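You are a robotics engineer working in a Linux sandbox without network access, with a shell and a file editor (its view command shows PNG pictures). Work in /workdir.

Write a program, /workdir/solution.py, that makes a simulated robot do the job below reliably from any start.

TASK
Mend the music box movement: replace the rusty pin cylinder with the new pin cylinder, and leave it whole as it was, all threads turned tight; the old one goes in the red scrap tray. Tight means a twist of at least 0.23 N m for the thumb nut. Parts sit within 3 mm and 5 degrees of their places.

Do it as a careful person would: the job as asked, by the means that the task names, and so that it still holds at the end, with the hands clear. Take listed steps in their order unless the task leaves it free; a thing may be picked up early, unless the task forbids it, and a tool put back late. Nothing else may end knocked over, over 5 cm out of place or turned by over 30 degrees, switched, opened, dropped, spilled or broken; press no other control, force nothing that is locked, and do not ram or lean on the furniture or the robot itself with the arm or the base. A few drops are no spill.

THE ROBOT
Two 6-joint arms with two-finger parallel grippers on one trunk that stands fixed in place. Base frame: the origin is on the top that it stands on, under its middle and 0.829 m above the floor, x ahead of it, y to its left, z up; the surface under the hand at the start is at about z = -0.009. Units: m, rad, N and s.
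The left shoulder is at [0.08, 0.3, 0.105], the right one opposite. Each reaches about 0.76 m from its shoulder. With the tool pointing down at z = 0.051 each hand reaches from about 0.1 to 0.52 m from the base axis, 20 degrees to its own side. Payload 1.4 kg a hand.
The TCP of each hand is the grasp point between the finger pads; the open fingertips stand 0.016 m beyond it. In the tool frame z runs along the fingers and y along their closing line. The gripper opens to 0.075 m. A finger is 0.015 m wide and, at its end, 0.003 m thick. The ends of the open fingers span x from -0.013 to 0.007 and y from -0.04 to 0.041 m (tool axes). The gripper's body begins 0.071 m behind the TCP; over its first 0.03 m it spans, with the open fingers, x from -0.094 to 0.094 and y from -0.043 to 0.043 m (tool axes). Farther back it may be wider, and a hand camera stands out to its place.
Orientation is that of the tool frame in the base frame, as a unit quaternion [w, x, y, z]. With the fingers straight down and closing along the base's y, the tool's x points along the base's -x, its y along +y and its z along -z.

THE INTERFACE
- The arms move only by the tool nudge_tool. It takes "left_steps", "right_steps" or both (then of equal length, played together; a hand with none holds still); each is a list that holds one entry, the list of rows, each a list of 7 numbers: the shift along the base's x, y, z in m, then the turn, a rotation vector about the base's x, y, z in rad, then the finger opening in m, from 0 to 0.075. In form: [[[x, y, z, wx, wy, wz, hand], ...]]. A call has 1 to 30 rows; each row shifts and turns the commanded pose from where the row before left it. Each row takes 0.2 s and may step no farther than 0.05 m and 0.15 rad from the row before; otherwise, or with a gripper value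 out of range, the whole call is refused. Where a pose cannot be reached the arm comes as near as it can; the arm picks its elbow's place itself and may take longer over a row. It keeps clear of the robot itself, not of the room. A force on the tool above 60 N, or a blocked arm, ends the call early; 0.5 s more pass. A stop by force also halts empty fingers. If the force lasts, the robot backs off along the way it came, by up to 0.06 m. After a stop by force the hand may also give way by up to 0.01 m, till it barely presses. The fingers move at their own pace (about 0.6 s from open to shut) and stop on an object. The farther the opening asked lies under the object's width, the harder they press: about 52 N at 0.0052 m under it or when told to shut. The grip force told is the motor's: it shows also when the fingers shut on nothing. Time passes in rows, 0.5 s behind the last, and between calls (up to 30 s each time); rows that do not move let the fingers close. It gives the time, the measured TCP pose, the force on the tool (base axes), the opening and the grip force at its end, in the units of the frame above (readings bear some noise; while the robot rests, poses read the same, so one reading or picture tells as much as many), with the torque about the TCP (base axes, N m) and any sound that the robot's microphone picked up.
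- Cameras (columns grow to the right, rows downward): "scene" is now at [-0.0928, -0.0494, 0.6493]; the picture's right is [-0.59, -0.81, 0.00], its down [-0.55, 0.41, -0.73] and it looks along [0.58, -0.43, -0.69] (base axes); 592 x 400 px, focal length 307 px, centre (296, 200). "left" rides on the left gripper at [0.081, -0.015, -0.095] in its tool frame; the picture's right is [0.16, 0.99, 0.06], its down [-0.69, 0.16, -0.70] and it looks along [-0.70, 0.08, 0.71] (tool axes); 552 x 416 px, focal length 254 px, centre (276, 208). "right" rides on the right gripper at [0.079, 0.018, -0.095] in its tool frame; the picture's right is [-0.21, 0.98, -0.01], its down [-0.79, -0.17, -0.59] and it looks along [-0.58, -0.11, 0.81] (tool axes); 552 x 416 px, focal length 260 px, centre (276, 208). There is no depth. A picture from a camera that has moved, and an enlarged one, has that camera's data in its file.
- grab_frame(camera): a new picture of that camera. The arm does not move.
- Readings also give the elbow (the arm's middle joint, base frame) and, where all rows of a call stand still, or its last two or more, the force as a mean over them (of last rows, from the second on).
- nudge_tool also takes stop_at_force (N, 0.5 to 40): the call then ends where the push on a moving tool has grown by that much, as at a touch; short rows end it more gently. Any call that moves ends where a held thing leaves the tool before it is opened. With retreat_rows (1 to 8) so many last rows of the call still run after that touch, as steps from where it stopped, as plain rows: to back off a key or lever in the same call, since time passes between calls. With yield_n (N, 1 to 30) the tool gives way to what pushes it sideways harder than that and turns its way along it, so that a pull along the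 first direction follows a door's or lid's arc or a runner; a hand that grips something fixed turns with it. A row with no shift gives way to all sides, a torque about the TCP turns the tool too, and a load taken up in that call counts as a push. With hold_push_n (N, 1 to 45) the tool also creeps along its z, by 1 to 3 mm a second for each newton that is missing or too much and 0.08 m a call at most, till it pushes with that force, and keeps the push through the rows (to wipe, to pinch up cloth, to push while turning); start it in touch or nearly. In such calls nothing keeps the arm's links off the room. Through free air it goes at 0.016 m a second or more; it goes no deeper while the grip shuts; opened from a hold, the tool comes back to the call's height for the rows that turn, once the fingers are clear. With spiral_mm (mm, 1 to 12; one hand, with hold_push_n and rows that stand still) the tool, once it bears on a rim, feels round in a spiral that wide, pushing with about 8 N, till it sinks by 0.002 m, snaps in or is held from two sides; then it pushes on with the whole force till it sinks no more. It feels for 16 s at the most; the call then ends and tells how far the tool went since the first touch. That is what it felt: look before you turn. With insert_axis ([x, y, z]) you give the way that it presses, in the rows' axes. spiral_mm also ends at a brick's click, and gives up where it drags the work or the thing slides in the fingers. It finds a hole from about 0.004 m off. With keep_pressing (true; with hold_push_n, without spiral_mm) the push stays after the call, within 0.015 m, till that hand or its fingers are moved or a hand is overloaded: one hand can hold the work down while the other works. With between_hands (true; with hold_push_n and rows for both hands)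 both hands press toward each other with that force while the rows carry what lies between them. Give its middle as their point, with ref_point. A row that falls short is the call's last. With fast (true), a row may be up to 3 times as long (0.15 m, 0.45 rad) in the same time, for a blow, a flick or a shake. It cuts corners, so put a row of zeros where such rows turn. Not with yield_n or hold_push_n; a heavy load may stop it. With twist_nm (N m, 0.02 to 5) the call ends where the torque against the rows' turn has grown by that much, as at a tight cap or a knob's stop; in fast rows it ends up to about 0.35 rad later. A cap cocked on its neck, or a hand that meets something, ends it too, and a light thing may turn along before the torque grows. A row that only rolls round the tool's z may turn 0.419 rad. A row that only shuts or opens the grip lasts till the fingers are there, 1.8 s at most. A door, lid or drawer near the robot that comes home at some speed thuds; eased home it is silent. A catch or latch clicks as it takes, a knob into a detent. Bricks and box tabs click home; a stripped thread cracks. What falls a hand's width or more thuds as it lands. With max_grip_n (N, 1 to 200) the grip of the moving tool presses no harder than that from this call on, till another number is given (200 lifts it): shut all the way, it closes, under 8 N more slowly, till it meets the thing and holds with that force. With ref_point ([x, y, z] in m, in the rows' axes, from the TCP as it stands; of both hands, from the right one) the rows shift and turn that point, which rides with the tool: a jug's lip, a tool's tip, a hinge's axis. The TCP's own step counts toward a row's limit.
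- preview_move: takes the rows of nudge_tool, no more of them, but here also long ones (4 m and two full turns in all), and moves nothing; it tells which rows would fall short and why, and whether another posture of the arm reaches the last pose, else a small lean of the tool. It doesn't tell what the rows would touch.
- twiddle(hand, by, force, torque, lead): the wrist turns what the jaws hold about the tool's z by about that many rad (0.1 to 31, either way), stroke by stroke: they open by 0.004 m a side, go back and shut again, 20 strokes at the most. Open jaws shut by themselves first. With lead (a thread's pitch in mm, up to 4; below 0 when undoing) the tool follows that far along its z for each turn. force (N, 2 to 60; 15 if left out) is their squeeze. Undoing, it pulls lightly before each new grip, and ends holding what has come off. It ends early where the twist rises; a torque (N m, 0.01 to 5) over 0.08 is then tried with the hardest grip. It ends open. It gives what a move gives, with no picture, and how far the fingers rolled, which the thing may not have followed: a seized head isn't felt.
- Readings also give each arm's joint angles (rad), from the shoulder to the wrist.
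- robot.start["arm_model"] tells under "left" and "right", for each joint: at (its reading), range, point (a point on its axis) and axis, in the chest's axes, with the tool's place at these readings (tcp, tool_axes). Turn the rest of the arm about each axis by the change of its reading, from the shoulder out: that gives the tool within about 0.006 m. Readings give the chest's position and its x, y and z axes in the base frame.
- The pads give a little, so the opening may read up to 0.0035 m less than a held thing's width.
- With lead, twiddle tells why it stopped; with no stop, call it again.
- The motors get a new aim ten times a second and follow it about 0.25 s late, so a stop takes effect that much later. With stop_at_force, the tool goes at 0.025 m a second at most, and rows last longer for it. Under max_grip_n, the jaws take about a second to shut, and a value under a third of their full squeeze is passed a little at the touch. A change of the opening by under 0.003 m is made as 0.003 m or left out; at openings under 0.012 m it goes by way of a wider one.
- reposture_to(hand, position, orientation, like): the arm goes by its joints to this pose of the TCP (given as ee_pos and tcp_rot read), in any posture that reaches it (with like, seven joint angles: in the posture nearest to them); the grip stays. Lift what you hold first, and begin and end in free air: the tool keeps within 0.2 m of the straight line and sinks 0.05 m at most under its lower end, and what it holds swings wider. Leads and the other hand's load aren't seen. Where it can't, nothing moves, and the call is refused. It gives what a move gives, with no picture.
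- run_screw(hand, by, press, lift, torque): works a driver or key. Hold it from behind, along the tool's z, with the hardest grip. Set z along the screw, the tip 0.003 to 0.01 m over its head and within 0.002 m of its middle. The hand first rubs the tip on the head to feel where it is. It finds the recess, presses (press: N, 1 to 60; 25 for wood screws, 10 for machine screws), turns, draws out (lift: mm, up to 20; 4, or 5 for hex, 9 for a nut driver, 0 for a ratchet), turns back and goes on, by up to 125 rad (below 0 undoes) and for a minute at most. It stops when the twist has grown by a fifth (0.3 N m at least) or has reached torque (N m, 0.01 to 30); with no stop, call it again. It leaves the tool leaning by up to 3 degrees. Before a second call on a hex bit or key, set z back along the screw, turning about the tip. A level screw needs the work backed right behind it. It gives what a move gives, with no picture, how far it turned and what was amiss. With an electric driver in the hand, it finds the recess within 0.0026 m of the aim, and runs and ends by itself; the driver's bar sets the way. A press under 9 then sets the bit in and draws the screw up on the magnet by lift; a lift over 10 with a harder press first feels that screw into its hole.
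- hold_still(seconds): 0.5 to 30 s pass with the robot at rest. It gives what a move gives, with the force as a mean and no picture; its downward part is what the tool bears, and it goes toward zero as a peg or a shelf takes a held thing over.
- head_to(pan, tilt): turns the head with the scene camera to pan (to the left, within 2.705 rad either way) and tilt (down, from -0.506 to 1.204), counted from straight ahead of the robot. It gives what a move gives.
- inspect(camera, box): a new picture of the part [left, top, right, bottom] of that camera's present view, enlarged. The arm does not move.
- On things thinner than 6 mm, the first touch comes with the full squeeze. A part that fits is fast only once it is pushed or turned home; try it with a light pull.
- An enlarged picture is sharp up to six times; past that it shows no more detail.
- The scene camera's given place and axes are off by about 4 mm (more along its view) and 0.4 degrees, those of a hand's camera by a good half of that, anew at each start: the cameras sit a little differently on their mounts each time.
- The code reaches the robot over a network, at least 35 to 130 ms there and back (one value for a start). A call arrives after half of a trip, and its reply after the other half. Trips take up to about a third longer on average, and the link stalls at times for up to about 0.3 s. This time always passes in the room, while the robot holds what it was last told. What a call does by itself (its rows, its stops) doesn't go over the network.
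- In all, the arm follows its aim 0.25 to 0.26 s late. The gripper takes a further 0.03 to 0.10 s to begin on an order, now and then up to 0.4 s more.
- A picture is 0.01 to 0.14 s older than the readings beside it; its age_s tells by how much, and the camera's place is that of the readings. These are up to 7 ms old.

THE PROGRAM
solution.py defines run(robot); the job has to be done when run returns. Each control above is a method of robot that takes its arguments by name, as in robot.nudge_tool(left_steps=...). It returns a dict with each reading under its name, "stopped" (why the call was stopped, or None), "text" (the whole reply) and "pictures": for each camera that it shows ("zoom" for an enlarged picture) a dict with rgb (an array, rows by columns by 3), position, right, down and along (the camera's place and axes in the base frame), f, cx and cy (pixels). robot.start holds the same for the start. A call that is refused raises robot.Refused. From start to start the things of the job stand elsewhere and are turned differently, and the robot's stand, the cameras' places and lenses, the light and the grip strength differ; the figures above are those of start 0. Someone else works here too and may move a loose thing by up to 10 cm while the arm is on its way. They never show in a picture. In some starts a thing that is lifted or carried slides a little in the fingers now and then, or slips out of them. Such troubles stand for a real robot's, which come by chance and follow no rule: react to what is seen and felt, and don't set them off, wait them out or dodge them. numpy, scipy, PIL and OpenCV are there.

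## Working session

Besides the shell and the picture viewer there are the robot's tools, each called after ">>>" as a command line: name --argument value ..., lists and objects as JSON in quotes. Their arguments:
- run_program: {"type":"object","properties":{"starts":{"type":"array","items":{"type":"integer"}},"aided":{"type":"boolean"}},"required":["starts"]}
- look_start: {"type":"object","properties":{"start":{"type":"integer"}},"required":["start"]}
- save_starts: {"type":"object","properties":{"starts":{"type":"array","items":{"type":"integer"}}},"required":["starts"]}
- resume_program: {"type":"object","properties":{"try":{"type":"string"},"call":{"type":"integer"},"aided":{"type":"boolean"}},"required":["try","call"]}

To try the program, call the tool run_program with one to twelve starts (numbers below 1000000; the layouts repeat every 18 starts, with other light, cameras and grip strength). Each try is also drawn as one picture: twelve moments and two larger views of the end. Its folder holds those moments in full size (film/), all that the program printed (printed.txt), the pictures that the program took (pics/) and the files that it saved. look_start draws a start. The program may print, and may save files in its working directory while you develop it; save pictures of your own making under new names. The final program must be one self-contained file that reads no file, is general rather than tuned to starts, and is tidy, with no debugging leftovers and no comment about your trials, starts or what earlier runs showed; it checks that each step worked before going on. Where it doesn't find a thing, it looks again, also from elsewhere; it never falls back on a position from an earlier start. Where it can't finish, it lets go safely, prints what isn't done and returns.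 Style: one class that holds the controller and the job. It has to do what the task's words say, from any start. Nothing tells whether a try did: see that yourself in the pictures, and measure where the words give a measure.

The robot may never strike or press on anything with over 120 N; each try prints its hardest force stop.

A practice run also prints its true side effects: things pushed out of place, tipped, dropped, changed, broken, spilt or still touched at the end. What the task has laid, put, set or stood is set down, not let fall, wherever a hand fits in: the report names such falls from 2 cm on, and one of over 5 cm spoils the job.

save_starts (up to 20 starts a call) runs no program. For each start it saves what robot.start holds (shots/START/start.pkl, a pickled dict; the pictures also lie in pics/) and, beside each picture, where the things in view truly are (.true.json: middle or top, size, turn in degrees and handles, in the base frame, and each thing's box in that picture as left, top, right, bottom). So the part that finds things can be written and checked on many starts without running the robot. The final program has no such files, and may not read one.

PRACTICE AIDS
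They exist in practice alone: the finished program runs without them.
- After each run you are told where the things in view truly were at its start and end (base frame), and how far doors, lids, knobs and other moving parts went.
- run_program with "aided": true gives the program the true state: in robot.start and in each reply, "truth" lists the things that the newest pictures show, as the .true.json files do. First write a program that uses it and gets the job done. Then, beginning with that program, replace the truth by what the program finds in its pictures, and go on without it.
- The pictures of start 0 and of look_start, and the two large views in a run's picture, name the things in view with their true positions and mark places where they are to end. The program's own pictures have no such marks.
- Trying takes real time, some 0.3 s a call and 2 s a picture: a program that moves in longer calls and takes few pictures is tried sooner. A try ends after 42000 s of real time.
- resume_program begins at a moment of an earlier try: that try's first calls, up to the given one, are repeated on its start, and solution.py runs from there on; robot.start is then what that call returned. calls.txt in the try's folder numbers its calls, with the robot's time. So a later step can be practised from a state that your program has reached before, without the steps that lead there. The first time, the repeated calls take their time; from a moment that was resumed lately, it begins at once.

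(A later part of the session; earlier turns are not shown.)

```bash
cd /workdir; for d in $(ls -d runs/* | tail -4); do echo $d; ./lg $(basename $d) | grep -v '^ #.*[0-9] $' | cut -c1-250; done
```

```text
runs/021_start11
#4 scene movement [387.4 -89.6 -23.1] 0.78
#5 scene movement [387.5 -89.7 -23.3] 0.79
#9 scene board [320.7 -175.2 3.9] [-0.4] 0.87
tray 5 [array([270.3 -286.2 -0.3 80.8 142.2])]
K 0.958 true 0.971 mat 2.8
TRUE rusty [372 -90 44] y-95 t0; red s [277 -292 11] y-91 t0; repai [324 -180 12] y-91 t0;
#11 calib [0.1 1 1.5] 0.79
#12 movement [8.3 -3.8 2.9] [-1.2 -1.5 1.8] S0.61 hand [-21.6 -20.7 110.4]
#14 movement [2.2 -2 -1.2] [0 -0.4 -0.1] S0.72 hand [-24.6 79.1 113.6]
#16 movement [-2.3 2.7 2.1] [-0.2 -0.2 0.1] S0.70 hand [-56.1 -76.6 107.4]
#18 movement [1.8 -2.5 -1.8] [0.2 0.1 -0.1] S0.64 hand [-108.3 -5.6 114.5]
#20 movement [0.5 0.9 0.3] [0.2 0.4 0] S0.73 hand [4.9 -13.5 110.6]
#22 movement [-0.7 0.5 -0.8] [-0.6 0.4 -0.2] S0.73 hand [-0.3 7.5 112.7]
#24 tray 5 [array([272.6 -289.3 -0.4 76.8 138.1])]
#26 #27 new cyli [2 -5.3 -2.6] [0.5 0 0.1] S0.20 hand [-4.7 -6.7 92.9]
runs/021_start13
#4 scene movement [334.8 -232.6 -21] 0.75
#5 scene movement [335.2 -232.8 -21.6] 0.78
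#9 scene board [270.2 -297 3.9] [-6.9] 0.61
tray 0 []
K 0.961 true 0.971 mat 1.8
TRUE rusty [317 -234 43] y-97 t0; repai [268 -307 11] y-97 t0;
#11 calib [-0.7 0.6 2.2] 0.72
#12 movement [-8.6 -10.6 -1.2] [0.3 3 -1.8] S0.63 hand [-6.7 -15.7 112.6]
#14 movement [2.8 -0.5 -0.1] [-0.2 0.3 -0.2] S0.72 hand [-26.1 86.6 113]
#16 movement [-4.4 -0.1 -0.3] [0.3 -0.7 0.1] S0.68 hand [-57.8 -76.9 108.5]
#18 movement [1.5 -3.9 -1.1] [-0.1 0 -0.1] S0.72 hand [-102.1 0.8 113.7]
#20 movement [0.1 0 -0.2] [-0.1 0.5 0.3] S0.71 hand [10.2 -7.9 114.2]
#22 movement [4 2.3 0] [-0.3 -0.2 -0.4] S0.73 hand [4.1 9.8 108.8]
#24 tray 5 [array([218.9 -405.4 -6.7 76.4 146.6])]
#26 #27 new cyli [7.7 0.1 1.3] [0 0 0.2] S0.61 hand [-11.2 3.2 88]
runs/021_start16
#4 scene movement [384.8 -8.7 -11.3] 0.78
#5 scene movement [384.9 -8.8 -11.5] 0.79
#9 scene board [347.8 -114.7 4.2] [11] 0.88
tray 5 [array([319.5 -235.1 11  82.3 136.4])]
runs/021_start3
#4 scene movement [359.4 -87.1 21.8] 0.75
#5 scene movement [359.4 -87.1 21.9] 0.76
#9 scene board [336.2 -175.1 3.5] [4] 0.84
tray 5 [array([291.8 -297.7 4.3 85.1 135.2])]
K 1.029 true 1.026 mat 7.5
TRUE rusty [374 -84 51] y-86 t0; red s [298 -292 15] y-86 t0; repai [338 -170 17] y-86 t0;
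#11 calib [2.7 0.5 -3.7] 0.68
#12 movement [2.7 15 3.8] [1.7 -1.1 0.8] S0.70 hand [-30.1 0.8 109.2]
#14 movement [0.7 -2.5 -1.3] [-0.1 -0.1 -0.2] S0.76 hand [-25.9 80.8 114.8]
#16 movement [1.6 4.9 2.3] [0.3 -0.4 0] S0.72 hand [-55.2 -73 106.9]
#18 movement [-0.2 -1.1 0.3] [0 0.1 -0.1] S0.74 hand [-115.2 -4.4 111.8]
#20 movement [-0.6 0.2 -0.4] [0 -0.3 0.1] S0.73 hand [1.6 -13 109.7]
#22 movement [-0.3 -2.8 -0.3] [0.1 0.3 -0.2] S0.78 hand [-0.2 12.8 108.1]
#24 tray 5 [array([293.4 -299.6 3.8 82.1 131.7])]
#26 #27 new cyli [-4 -2.8 -1.6] [0 0 0.2] S0.70 hand [4.6 -3.1 88.6]
```

```bash
cd /workdir && cat mk.sh && cat src/a_geom.py
```

```text
#!/bin/bash
cd /workdir; cat src/a_geom.py src/b_parts.py src/c_job.py src/d_job.py src/z_dev.py exp.py > solution.py; python3 -m py_compile solution.py; date
from types import SimpleNamespace

import cv2
import numpy as np
from scipy.spatial.transform import Rotation

MM = 0.001
UP = np.array([0.0, 0.0, 1.0])
TONES = np.float32([[0.33, 1.2, 0.4], [0.34, -1.2, 0.4], [0.33, 0, -0.8]])  # rgb to grey, red-green, yellow-blue


# ---------------------------------------------------------------- poses

def turn(vector):
    return Rotation.from_rotvec(vector).as_matrix()


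def turn_of(matrix):
    return Rotation.from_matrix(matrix[:3, :3]).as_rotvec()


def pose(place=(0, 0, 0), axes=None):
    out = np.eye(4)
    out[:3, 3] = place
    if axes is not None:
        out[:3, :3] = axes[:3, :3]
    return out


def flat(place, yaw):
    return pose(place, turn(yaw * UP))


def inverse(frame):
    return pose(-frame[:3, :3].T @ frame[:3, 3], frame[:3, :3].T)


def carry(frame, points):
    return np.asarray(points, float) @ frame[:3, :3].T + frame[:3, 3]


def shifted(frame, shift, spin=(0, 0, 0)):
    return pose(frame[:3, 3] + shift, turn(spin) @ frame[:3, :3])


def between(start, end):
    """Shift and rotation vector, in base axes, that lead from one pose to the other."""
    return np.r_[end[:3, 3] - start[:3, 3], turn_of(end[:3, :3] @ start[:3, :3].T)]


def yaw_of(frame):
    """Heading of a frame, taken from its y axis."""
    return np.arctan2(-frame[0, 1], frame[1, 1])


def wrap(angle, period=2 * np.pi):
    return (angle + period / 2) % period - period / 2


def length(vector):
    return np.linalg.norm(vector, axis=-1)


def unit(vector):
    return vector / np.maximum(length(vector)[..., None], 1e-12)


# ---------------------------------------------------------------- shapes

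def prism(*rings):
    """Convex solid through rings of corners (mm): its planes, and its edges with their two faces' normals."""
    rings = np.asarray(rings, float) * MM
    nexts, count = np.roll(rings, -1, 1), rings.shape[1]
    cap = np.tile(np.cross(rings[0], nexts[0]).sum(0), (1, count, 1))
    normals = unit(np.vstack([cap, np.cross(nexts[1:] - rings[:-1], rings[1:] - nexts[:-1]), cap]))
    on = np.vstack([rings[:1], (rings[1:] + nexts[1:] + rings[:-1] + nexts[:-1]) / 4, rings[-1:]])
    normals *= np.sign(np.sum(normals * (on - rings.mean((0, 1))), 2))[..., None]
    around = np.stack([rings, nexts, normals[:-1], normals[1:]], 2)
    upward = np.stack([rings[:-1], rings[1:], normals[1:-1], np.roll(normals[1:-1], 1, 1)], 2)
    faces = slice(count - 1, 1 - count)
    return {"normals": normals.reshape(-1, 3)[faces], "offsets": np.sum(normals * on, 2).ravel()[faces],
            "edges": np.vstack([around, upward]).reshape(-1, 4, 3), "corners": rings.reshape(-1, 3)}


def oblong(x0, x1, y0, y1, z):
    return [(x0, y0, z), (x1, y0, z), (x1, y1, z), (x0, y1, z)]


def box(x0, x1, y0, y1, z0, z1):
    return prism(oblong(x0, x1, y0, y1, z0), oblong(x0, x1, y0, y1, z1))


def rounded_box(x0, x1, y0, y1, z0, z1, radius):
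    quarter = np.linspace(0, np.pi / 2, 4)
    angles = np.concatenate([quarter + k * np.pi / 2 for k in (2, 3, 0, 1)])
    rings = []
    for z, lifts in ((z0 + radius, quarter - np.pi / 2), (z1 - radius, quarter)):
        middles = np.repeat(oblong(x0 + radius, x1 - radius, y0 + radius, y1 - radius, z), 4, 0)
        for lift in 0.9 * lifts:
            rings.append(middles + radius * np.c_[np.cos(lift) * np.cos(angles), np.cos(lift) * np.sin(angles),
                                                  np.full(16, np.sin(lift))])
    return prism(*rings)


def circle(a, b, radius, level):
    count = 48 if radius > 8 else 20
    angles = np.arange(count) * 2 * np.pi / count
    radius = radius * (1 + (np.pi / count) ** 2 / 3)
    return np.c_[a + radius * np.cos(angles), b + radius * np.sin(angles), np.full(count, level)]


def post(x, y, radius, z0, z1):
    return prism(circle(x, y, radius, z0), circle(x, y, radius, z1))


def roller(x, z, radius, y0, y1):
    return prism(circle(x, z, radius, y0)[:, [0, 2, 1]], circle(x, z, radius, y1)[:, [0, 2, 1]])


def scaled(shape, scale):
    return [{"normals": s["normals"], "offsets": s["offsets"] * scale, "corners": s["corners"] * scale,
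             "edges": s["edges"] * np.array([scale, scale, 1, 1])[:, None]} for s in shape]


def placed(shape, frame):
    """A shape moved to a pose."""
    axes = frame[:3, :3].T
    return [{"normals": s["normals"] @ axes, "offsets": s["offsets"] + s["normals"] @ axes @ frame[:3, 3],
             "edges": s["edges"] @ axes + np.outer([1, 1, 0, 0], frame[:3, 3]), "corners": carry(frame, s["corners"])}
            for s in shape]


def corners(shape, frame):
    return carry(frame, np.concatenate([solid["corners"] for solid in shape]))


def skin(shape, spacing=0.005):
    """Points spread along the edges of a shape."""
    ends = np.concatenate([solid["edges"][:, :2] for solid in shape])
    points = np.concatenate([np.linspace(a, b, 2 + int(length(b - a) / spacing)) for a, b in ends])
    return points[np.unique(np.round(points / (0.6 * spacing)), axis=0, return_index=True)[1]]


def clearance(points, bodies):
    """How near each set of points comes to the bodies, whose solids count as boxes."""
    gap = np.full(points.shape[:-2], 1.0)
    for shape, frame in bodies:
        local = carry(inverse(frame), points)
        for solid in shape:
            outside = np.maximum(solid["corners"].min(0) - local, local - solid["corners"].max(0))
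            gap = np.minimum(gap, (length(np.maximum(outside, 0)) + np.minimum(outside.max(-1), 0)).min(-1))
    return gap


def hidden(points, eye, bodies):
    """Which points lie behind any of the bodies, each a (shape, pose), as seen from the eye."""
    out = np.zeros(len(points), bool)
    for shape, frame in bodies:
        back = inverse(frame)
        start = carry(back, points)
        rays = unit(carry(back, eye) - start)
        for solid in shape:
            middle = solid["corners"].mean(0)
            reach = length(solid["corners"] - middle).max()
            near = np.flatnonzero(~out & (length(np.cross(middle - start, rays)) < reach))
            room = solid["offsets"] - 0.03 * MM - start[near] @ solid["normals"].T
            rate = rays[near] @ solid["normals"].T + 1e-12
            enter = np.where(rate < 0, room / rate, 0).max(1, initial=0)
            out[near] = enter < np.where(rate > 0, room / rate, np.inf).min(1, initial=np.inf)
    return out


# ---------------------------------------------------------------- pictures

def make_view(picture, camera=None):
    if camera is None:
        camera = pose(picture["position"], Rotation.from_matrix(
            np.c_[picture["right"], picture["down"], picture["along"]]).as_matrix())
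    rgb = np.asarray(picture["rgb"], np.uint8)
    tones = cv2.GaussianBlur(rgb.astype(np.float32), (0, 0), 0.7) @ TONES
    return {"rgb": rgb, "tones": tones, "camera": camera, "f": picture["f"],
            "centre": np.array([picture["cx"] - 0.5, picture["cy"] - 0.5]), "size": np.array(rgb.shape[1::-1])}


def project(view, points):
    local = carry(inverse(view["camera"]), points)
    return view["centre"] + view["f"] * local[..., :2] / np.maximum(local[..., 2:], 0.01)


def on_level(view, pixels, height):
    """Where the rays of these pixels meet a level plane."""
    flat_rays = (np.asarray(pixels, float) - view["centre"]) / view["f"]
    rays = np.concatenate([flat_rays, np.ones_like(flat_rays[..., :1])], -1) @ view["camera"][:3, :3].T
    eye = view["camera"][:3, 3]
    return eye + rays * (height - eye[2]) / np.minimum(rays[..., 2:], -0.02)


def within(view, pixels, margin=3):
    return np.all((pixels > margin) & (pixels < view["size"] - 1 - margin), -1)


def pick(image, pixels):
    pixels = np.float32(pixels)
    rows = pixels.reshape(len(pixels), -1, 2)
    got = cv2.remap(image, rows[..., 0], rows[..., 1], cv2.INTER_LINEAR, borderMode=cv2.BORDER_REPLICATE)
    return got.reshape(pixels.shape[:-1] + image.shape[2:])


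def outline(view, shape, frame, others=(), spacing=4):
    """Points along the edges of a shape that the view shows, and the edges' directions, in the shape's axes."""
    edges = np.concatenate([solid["edges"] for solid in shape])
    eye = carry(inverse(frame), view["camera"][:3, 3])
    facing = np.sum(edges[:, 2:] * (eye - edges[:, :1]), 2) > 0
    sharp = np.sum(edges[:, 2] * edges[:, 3], 1) < 0.7
    keep = (facing[:, 0] ^ facing[:, 1]) | (sharp & facing[:, 0])
    ends = project(view, carry(frame, edges[:, :2]))
    spans = np.minimum(length(ends[:, 1] - ends[:, 0]), 1500) * keep
    total = np.cumsum(spans)
    marks = np.arange(spacing / 2, total[-1], spacing)
    index = np.searchsorted(total, marks)
    along = edges[index, 1] - edges[index, 0]
    share = ((total[index] - marks) / spans[index])[:, None]
    points = edges[index, 1] - along * share
    shown = within(view, project(view, carry(frame, points)))
    proud = points + 0.02 * MM * (edges[index, 2] + edges[index, 3])
    shown[shown] = ~hidden(carry(frame, proud[shown]), view["camera"][:3, 3], [(shape, frame), *others])
    outline.last = (index[shown], share[shown])  # DEV
    return points[shown], unit(along[shown])


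def across(view, points, directions):
    """Pixels of edge points, and the edges' normals in the picture."""
    pixels = project(view, points)
    along = unit(project(view, points + 0.1 * MM * directions) - pixels)
    return pixels, np.c_[-along[:, 1], along[:, 0]]


def nearest_edges(view, pixels, normals, reach):
    """For each edge point, the distance along its normal to the likeliest edge, and that edge's weight."""
    steps = np.arange(-np.ceil(reach) - 2, np.ceil(reach) + 3)
    line = pixels[:, None] + steps[:, None] * normals[:, None]
    side = 1.5 * np.c_[-normals[:, 1], normals[:, 0]][:, None]
    profile = sum(pick(view["tones"], line + k * side) for k in (-1, 0, 1)) / 3
    slope = length(profile[:, 2:] - profile[:, :-2])
    before, here, after = slope[:, :-2], slope[:, 1:-1], slope[:, 2:]
    contrast = here / (profile[:, 2:-2, 0] + 40)
    strength = contrast ** 2 / (contrast ** 2 + 0.1 ** 2) * ((here >= before) & (here > after))
    best = np.argmax(strength * (1 + contrast) * np.exp(-(steps[2:-2] / reach) ** 2), 1)
    at = np.arange(len(best)), best
    fine = (before[at] - after[at]) / np.minimum(2 * (before[at] + after[at] - 2 * here[at]), -1e-6)
    return steps[2:-2][best] + np.clip(fine, -0.5, 0.5), strength[at]


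def fit(views, shape, guess, leeway, others=(), reaches=(8, 5, 3, 2), start=None):
    """Moves a shape till its edges lie on the pictures' edges.

    leeway: how far the guess may be off along and about each base axis.
    Returns the pose and the share of the outline that the pictures bear out.
    """
    frame, stiff, support = guess if start is None else start, np.diag(1 / np.square(leeway)), 0.0
    for reach in reaches:
        matches = []
        for view in views:
            points, directions = outline(view, shape, frame, others)
            if len(points) >= 8:
                pixels, normals = across(view, carry(frame, points), directions @ frame[:3, :3].T)
                offset, weight = nearest_edges(view, pixels, normals, reach)
                matches.append((view, points, pixels + offset[:, None] * normals, normals, weight))
        if not matches:
            return frame, 0.0
        for _ in range(5):
            matrix, pull, borne = stiff.copy(), stiff @ between(frame, guess), []
            for view, points, targets, normals, weight in matches:
                world = carry(frame, points)
                local = carry(inverse(view["camera"]), world)
                miss = np.sum((targets - project(view, world)) * normals, 1)
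                slope = np.c_[normals, -np.sum(normals * local[:, :2], 1) / local[:, 2]]
                slope = slope * view["f"] / local[:, 2:] @ view["camera"][:3, :3].T
                rows = np.c_[slope, np.cross(world - frame[:3, 3], slope)]
                trust = 0.2 * weight / (1 + (miss / (0.4 * reach)) ** 2) ** 2
                matrix += rows.T @ (rows * trust[:, None])
                pull += rows.T @ (trust * miss)
                borne.append(weight * np.exp(-(miss / 1.5) ** 2))
            step = np.linalg.solve(matrix, pull)
            frame = shifted(frame, step[:3], step[3:])
        support = float(np.concatenate(borne).mean())
    return frame, support


def edge_maps(view):
    """For eight directions, how clearly an edge runs across each (half-size picture)."""
    if "maps" not in view:
        tones = view["tones"]
        gx, gy = (cv2.Sobel(tones, -1, k, 1 - k) / (4 * (tones[..., :1] + 40)) for k in (1, 0))
        xx, xy, yy = (cv2.pyrDown(np.sum(a * b, 2)) for a, b in ((gx, gx), (gx, gy), (gy, gy)))
        view["maps"] = []
        for angle in np.arange(8) * np.pi / 8:
            c, s = np.float32([np.cos(2 * angle), np.sin(2 * angle)])
            clear = np.maximum((xx - yy) * c + 2 * xy * s, 0) / (xx + yy + 1e-9)
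            strength = clear ** 3 * (xx + yy) / (xx + yy + 0.08 ** 2)
            view["maps"].append(cv2.GaussianBlur(strength, (0, 0), 0.7))
    return view["maps"]


def best_shifts(view, pixels, normals, radius, count):
    """The shifts in the picture that lay most of the edge points on edges: (score, shift) pairs."""
    r = max(1, int(radius / 2))
    maps = [cv2.copyMakeBorder(m, r, r, r, r, cv2.BORDER_CONSTANT, value=0.1) for m in edge_maps(view)]
    bins = np.round(np.arctan2(normals[:, 1], normals[:, 0]) * 8 / np.pi).astype(int) % 8
    votes = np.zeros((2 * r + 1, 2 * r + 1), np.float32)
    for (u, v), k in zip(np.round(pixels / 2).astype(int), bins):
        votes += maps[k][v:v + 2 * r + 1, u:u + 2 * r + 1]
    found = []
    for _ in range(count):
        _, score, _, at = cv2.minMaxLoc(votes)
        found.append((score / len(pixels), 2.0 * (np.array(at) - r)))
        cv2.circle(votes, at, 3, 0, -1)
    return found


def search(view, shape, guesses, radius, others=(), count=3, level=True):
    """The best starting poses within radius (m) of the guesses, shifted on the level or across the view."""
    found = []
    for guess in guesses:
        points, directions = outline(view, shape, guess, others, 5)
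        if len(points) < 8:
            continue
        world = carry(guess, points)
        middle = world.mean(0)
        per_pixel = carry(inverse(view["camera"]), middle)[2] / view["f"]
        pixels, normals = across(view, world, directions @ guess[:3, :3].T)
        for score, shift in best_shifts(view, pixels, normals, min(radius / per_pixel, 400), count):
            if level:
                move = on_level(view, project(view, middle) + shift, middle[2]) - middle
            else:
                move = view["camera"][:3, :2] @ shift * per_pixel
            found.append((score, shifted(guess, move)))
    return [frame for _, frame in sorted(found, key=lambda pair: -pair[0])[:count]]


def best_fit(view, shape, starts, leeway, others, guess=None):
    """Fits from each start, and refines the best. Without a guess, each start is its own."""
    fits = [(*fit([view], shape, s if guess is None else guess, leeway, others, (8, 5, 3), s), s) for s in starts]
    if not fits:
        return guess, 0.0
    found, _, start = max(fits, key=lambda entry: entry[1])
    return fit([view], shape, start if guess is None else guess, leeway, others, (5, 3, 2), found)


def green(rgb):
    red, leaf, blue = np.moveaxis(np.float32(rgb), -1, 0)
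    return (leaf > 1.04 * red) & (leaf > 0.92 * blue) & (blue > 0.4 * leaf)


def patches(view, mask, height):
    """The mask's patches laid on a level plane: pose, width and length of the oblong round each, and its area."""
    mask = cv2.morphologyEx(np.uint8(mask), cv2.MORPH_OPEN, np.ones((2, 2)))
    found = []
    for contour in cv2.findContours(mask, cv2.RETR_EXTERNAL, cv2.CHAIN_APPROX_SIMPLE)[0]:
        if cv2.arcLength(contour, True) > 80:
            hull = cv2.convexHull(np.float32(on_level(view, contour[:, 0], height)[:, :2]))
            middle, size, angle = cv2.minAreaRect(hull)
            yaw = wrap(np.radians(angle) + (size[0] > size[1]) * np.pi / 2, np.pi)
            found.append((flat((*middle, height), yaw), *sorted(size), cv2.contourArea(hull)))
    return found
```

```bash
cd /workdir && cat src/b_parts.py && cat src/z_dev.py && cat exp.py && cat lg
```

```text
# ---------------------------------------------------------------- the parts, in mm at their nominal size
# The movement's axes: origin on its underside midway between the studs, x away from the comb, y away from the key.

SIDES = (-1, 1)
STUD_Y, AXLE_Z, KEEPER_Z, NUT_Z = 63 * MM, 42.4 * MM, 46.4 * MM, 63.3 * MM
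MOVEMENT = [
    rounded_box(-55.35, 44.9, -81.2, 81.2, 0.4, 18.9, 3.35), box(-47.5, 39.9, -73.9, 73.9, 21.1, 21.2),  # base
    box(-41.9, -29.15, -27.1, 31, 21.2, 33.7), box(-29.15, -9.5, -27.1, 31, 32.5, 33.7),  # comb
    *[post(-35.25, y, 2.75, 33.7, 34.3) for y in (-15.3, 19)], post(27.3, -26, 11, 21.2, 34),  # screws, spring drum
    *[solid for s in SIDES for solid in (
        post(0, 63 * s, 6.65, 21.2, 46.2),  # pillar and stud
        prism(*[circle(0, 63 * s, r, z) for r, z in ((2.85, 46.2), (2.85, 60.8), (1.95, 62.35))]),
        box(-8.35, 26.6, 40.4 * s, 49.6 * s, 21.2, 39.6), box(-8.3, 8.3, 51.35 * s, 55.2 * s, 21.2, 45.9),  # bearing
        box(-8.35, -3.45, 40.4 * s, 49.6 * s, 39.6, 45.9), box(3.45, 26.6, 40.4 * s, 49.6 * s, 39.6, 45.9))]]
KEEPER = [
    box(17.15, 28.5, -39.3, 39.3, 0, 4.2), post(22.85, 0, 5.5, 4.2, 19.2),
    *[solid for s in SIDES for solid in (
        box(-10.45, 10.45, 39.3 * s, 72.45 * s, 0, 4.2), box(10.45, 28.5, 39.3 * s, 50.4 * s, 0, 4.2),
        post(0, 63 * s, 3.7, 3, 4.21))]]
CYLINDER = [roller(0, 0, 11.4, -30.45, 33.3), roller(0, 0, 13.5, -35.5, -30.45), roller(0, 0, 2.8, -50, 50)]
NUT = [post(0, 0, 11.95, -9.55, 0), post(0, 0, 3.1, -1, 0.01)]
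BOARD = [
    box(-100, 100, -190.5, 190.5, -7.5, -0.5), box(-93.6, 93.6, -184.2, 184.2, -0.1, 0),  # plank, green mat
    *[solid for s in SIDES for solid in (  # the new cylinder's cradle
        box(39.5, 56.6, -119.4 + 39.2 * s, -119.4 + 48.6 * s, 0, 19.3),
        box(39.5, 44.7, -119.4 + 39.2 * s, -119.4 + 48.6 * s, 19.3, 26.3),
        box(51.4, 56.6, -119.4 + 39.2 * s, -119.4 + 48.6 * s, 19.3, 26.3),
        box(39.5, 56.6, -119.4 + 51.1 * s, -119.4 + 55.2 * s, 0, 26.4))]]
KEY = [box(5, 43, -110, -81, 0, 24)]
TIP = 16 * MM


def fingers(opening, ends_only=False):
    """The fingers, and the gripper's body, in the tool's axes."""
    half, solids = opening / 2 / MM, []
    for s in SIDES:
        rings = [oblong(x0, x1, s * (half + y0), s * (half + y1), z) for x0, x1, y0, y1, z in (
            (-6.8, 4.8, 0, 3, 16), (-30.3, 5.4, 0.7, 7.5, -11.2), (-46.6, 5.4, 2, 15.3, -30), (-55, 6, 2, 32, -71))]
        tip, middle, root = (prism(a, b) for a, b in zip(rings, rings[1:]))
        solids += [{**tip, "edges": tip["edges"][np.r_[0:4, 8:12]]}, {**middle, "edges": middle["edges"][8:]}]
        solids += [] if ends_only else [root]
    return solids + ([] if ends_only else [box(-80, 5, -50, 50, -110, -68)])


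def hand_down(yaw):
    return turn(yaw * UP) @ np.diag([-1.0, 1.0, -1.0])


# ================================================================ development harness
import pickle, time, sys, traceback, copy
np.set_printoptions(precision=1, suppress=True, linewidth=200)


def light(v):
    return {k: x for k, x in v.items() if k not in ('tones', 'maps', 'rgb')}


class Spy:
    def __init__(self, robot, job):
        self._r, self._j, self.start, self.Refused = robot, job, robot.start, robot.Refused

    def __getattr__(self, name):
        def call(**kw):
            j = self._j
            j.finish()
            j.n += 1
            try:
                r = getattr(self._r, name)(**kw)
            except Exception as e:
                j.log('  #%d REFUSED' % j.n, name, e); raise
            new = r.get('truth') or []; j.truth = [t for t in j.truth or [] if t['name'] not in {u['name'] for u in new}] + new
            if name == 'grab_frame': j.pending = (make_view(r['pictures'][kw['camera']]), j.n)
            h = j.arm.side
            if h + '_ee_pos' in r:
                kw = dict(kw); kw.pop('fast', 0)
                if h + '_steps' in kw:
                    a = np.array(kw.pop(h + '_steps')[0]); s = a[:, :6].sum(0)
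                    kw[h[0]] = '%s %s n%d op%.0f' % (np.round(s[:3] * 1000, 1), np.round(np.degrees(s[3:]), 1), len(a), a[-1, 6] * 1000)
                extra = [l for l in r['text'].split('\n') if not l.startswith(('left_', 'right_', 'chest', 'head', 'time', 'stopped in', 'right joints', 'left joints'))]
                w, x, y, z = r[h + '_tcp_rot']; R = Rotation.from_quat([x, y, z, w]).as_matrix() @ hand_down(0).T
                j.log('  #%d' % j.n, name.replace('nudge_tool', ''), *['%s=%s' % (k[:5], round(v, 2) if isinstance(v, float) else v) for k, v in kw.items()], '-> t%d' % r['time'], np.array(r[h + '_ee_pos']) * 1000,
                      np.round(Rotation.from_matrix(R).as_euler('zyx', degrees=True)[::-1], 1), 'F', np.round(r[h + '_ft_force']).astype(int), 'Mz', r[h + '_moment'][2], 'op %.1f' % (r[h + '_opening'] * 1000), int(r[h + '_grip_force']),
                      (r['stopped'] or '').replace('; the commanded pose is now the measured one', '; RESET'), extra or '')
            return r
        return call


class Dev(Repair):
    def __init__(self, robot, resume=None):
        self.f, self.sf, self.n, self.pending, self.truth = open('log.txt', 'w'), open('states.pkl', 'wb'), 0, None, robot.start.get('truth')
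        if resume:
            self.robot = Spy(robot, self)
            with open('../%s/states.pkl' % resume[0], 'rb') as f:
                while True:
                    n, st = pickle.load(f)
                    if n == resume[1]: break
            self.__dict__.update(st)
            self.take(self.robot.hold_still(seconds=0.5))
        else:
            super().__init__(Spy(robot, self))
            for a in self.arms.values(): a.lens = light(a.lens)

    def log(self, *a):
        print(*a, file=self.f, flush=True)

    def look(self, *a, **k):
        v = super().look(*a, **k); self.pending = (v, self.n); print('#%d' % self.n, end=' ', file=self.f); return v

    def true(self, name):
        return sorted([t for t in self.truth if t['name'] == name and 'centre' in t], key=lambda t: t['centre'][1])

    def tell(self, keys=('cylinder', 'keeper', 'nut', 'movement', 'board')):
        if self.truth: self.log('TRUE', *['%s %s y%d t%s;' % (t['name'][:5], np.array(t['centre']) * 1000, t['yaw'], t['tilt']) for t in self.truth if 'centre' in t and any(k in t['name'] for k in keys)])

    def finish(self):
        if self.pending:
            v, n = self.pending; self.pending = None
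            at = {n: self.frame(n) for n in self.things} if 'movement' in self.things else {}
            pickle.dump({'view': {**light(v), 'rgb': v['rgb']}, 'at': at, 'read': self.arm.read, 'side': self.arm.side, 'mount': self.arm.mount, 'mat': self.mat, 'q': self.reading('joint angles'), 'scale': self.scale, 'tool': self.frame('hand'), 'opening': self.reading('opening'), 'truth': self.truth, 'tray': self.tray}, open('v%03d.pkl' % n, 'wb'))
        st = {k: v for k, v in self.__dict__.items() if k not in ('robot', 'f', 'sf', 'pending', 'reply')}; st['scene'] = light(self.scene)
        pickle.dump((self.n, st), self.sf); self.sf.flush()
def run(robot):
    j=Dev(robot)
    try:
        j.survey(); k=j.true('repair board')[0]['size'][0]/0.381; c=j.true('rusty pin cylinder')[0]['centre']
        j.log('K %.3f true %.3f mat %.1f'%(j.scale,k,1000*(c[2]-AXLE_Z*k))); j.tell(['rusty','board','tray'])
        j.use('right'); W=j.frame('movement'); b=j.bearing(W); out=np.r_[unit(j.outward(W)),0]; side=np.cross(UP,out)
        for p,a in ((-0.09*side,0.3),(0.09*side-0.03*out,-0.3),(-0.11*out,0),(-0.01*out,1.9),(-0.01*out,-1.9)):
            j.travel(j.above(pose(W[:3,3]+p,hand_down(b+a)))); j.sight()
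        j.find_tray(); C=j.frame('new cylinder'); j.hover(C); j.look(); j.measure('new cylinder',shift=0.004,lean=0.02,yaw=0.05)
    finally:
        j.finish()
#!/bin/bash
# lg run [sed range]
f=$(ls -d /workdir/runs/$1 2>/dev/null || ls -d /workdir/runs/$1* | head -1)
tr -s ' ' < $f/log.txt | tr -d ',' | sed 's/\[ /[/g; s/ \]/]/g; s/-0\.\([] ]\)/0\1/g; s/\.\([] ]\)/\1/g' | sed -n "${2:-1,\$}p"
```

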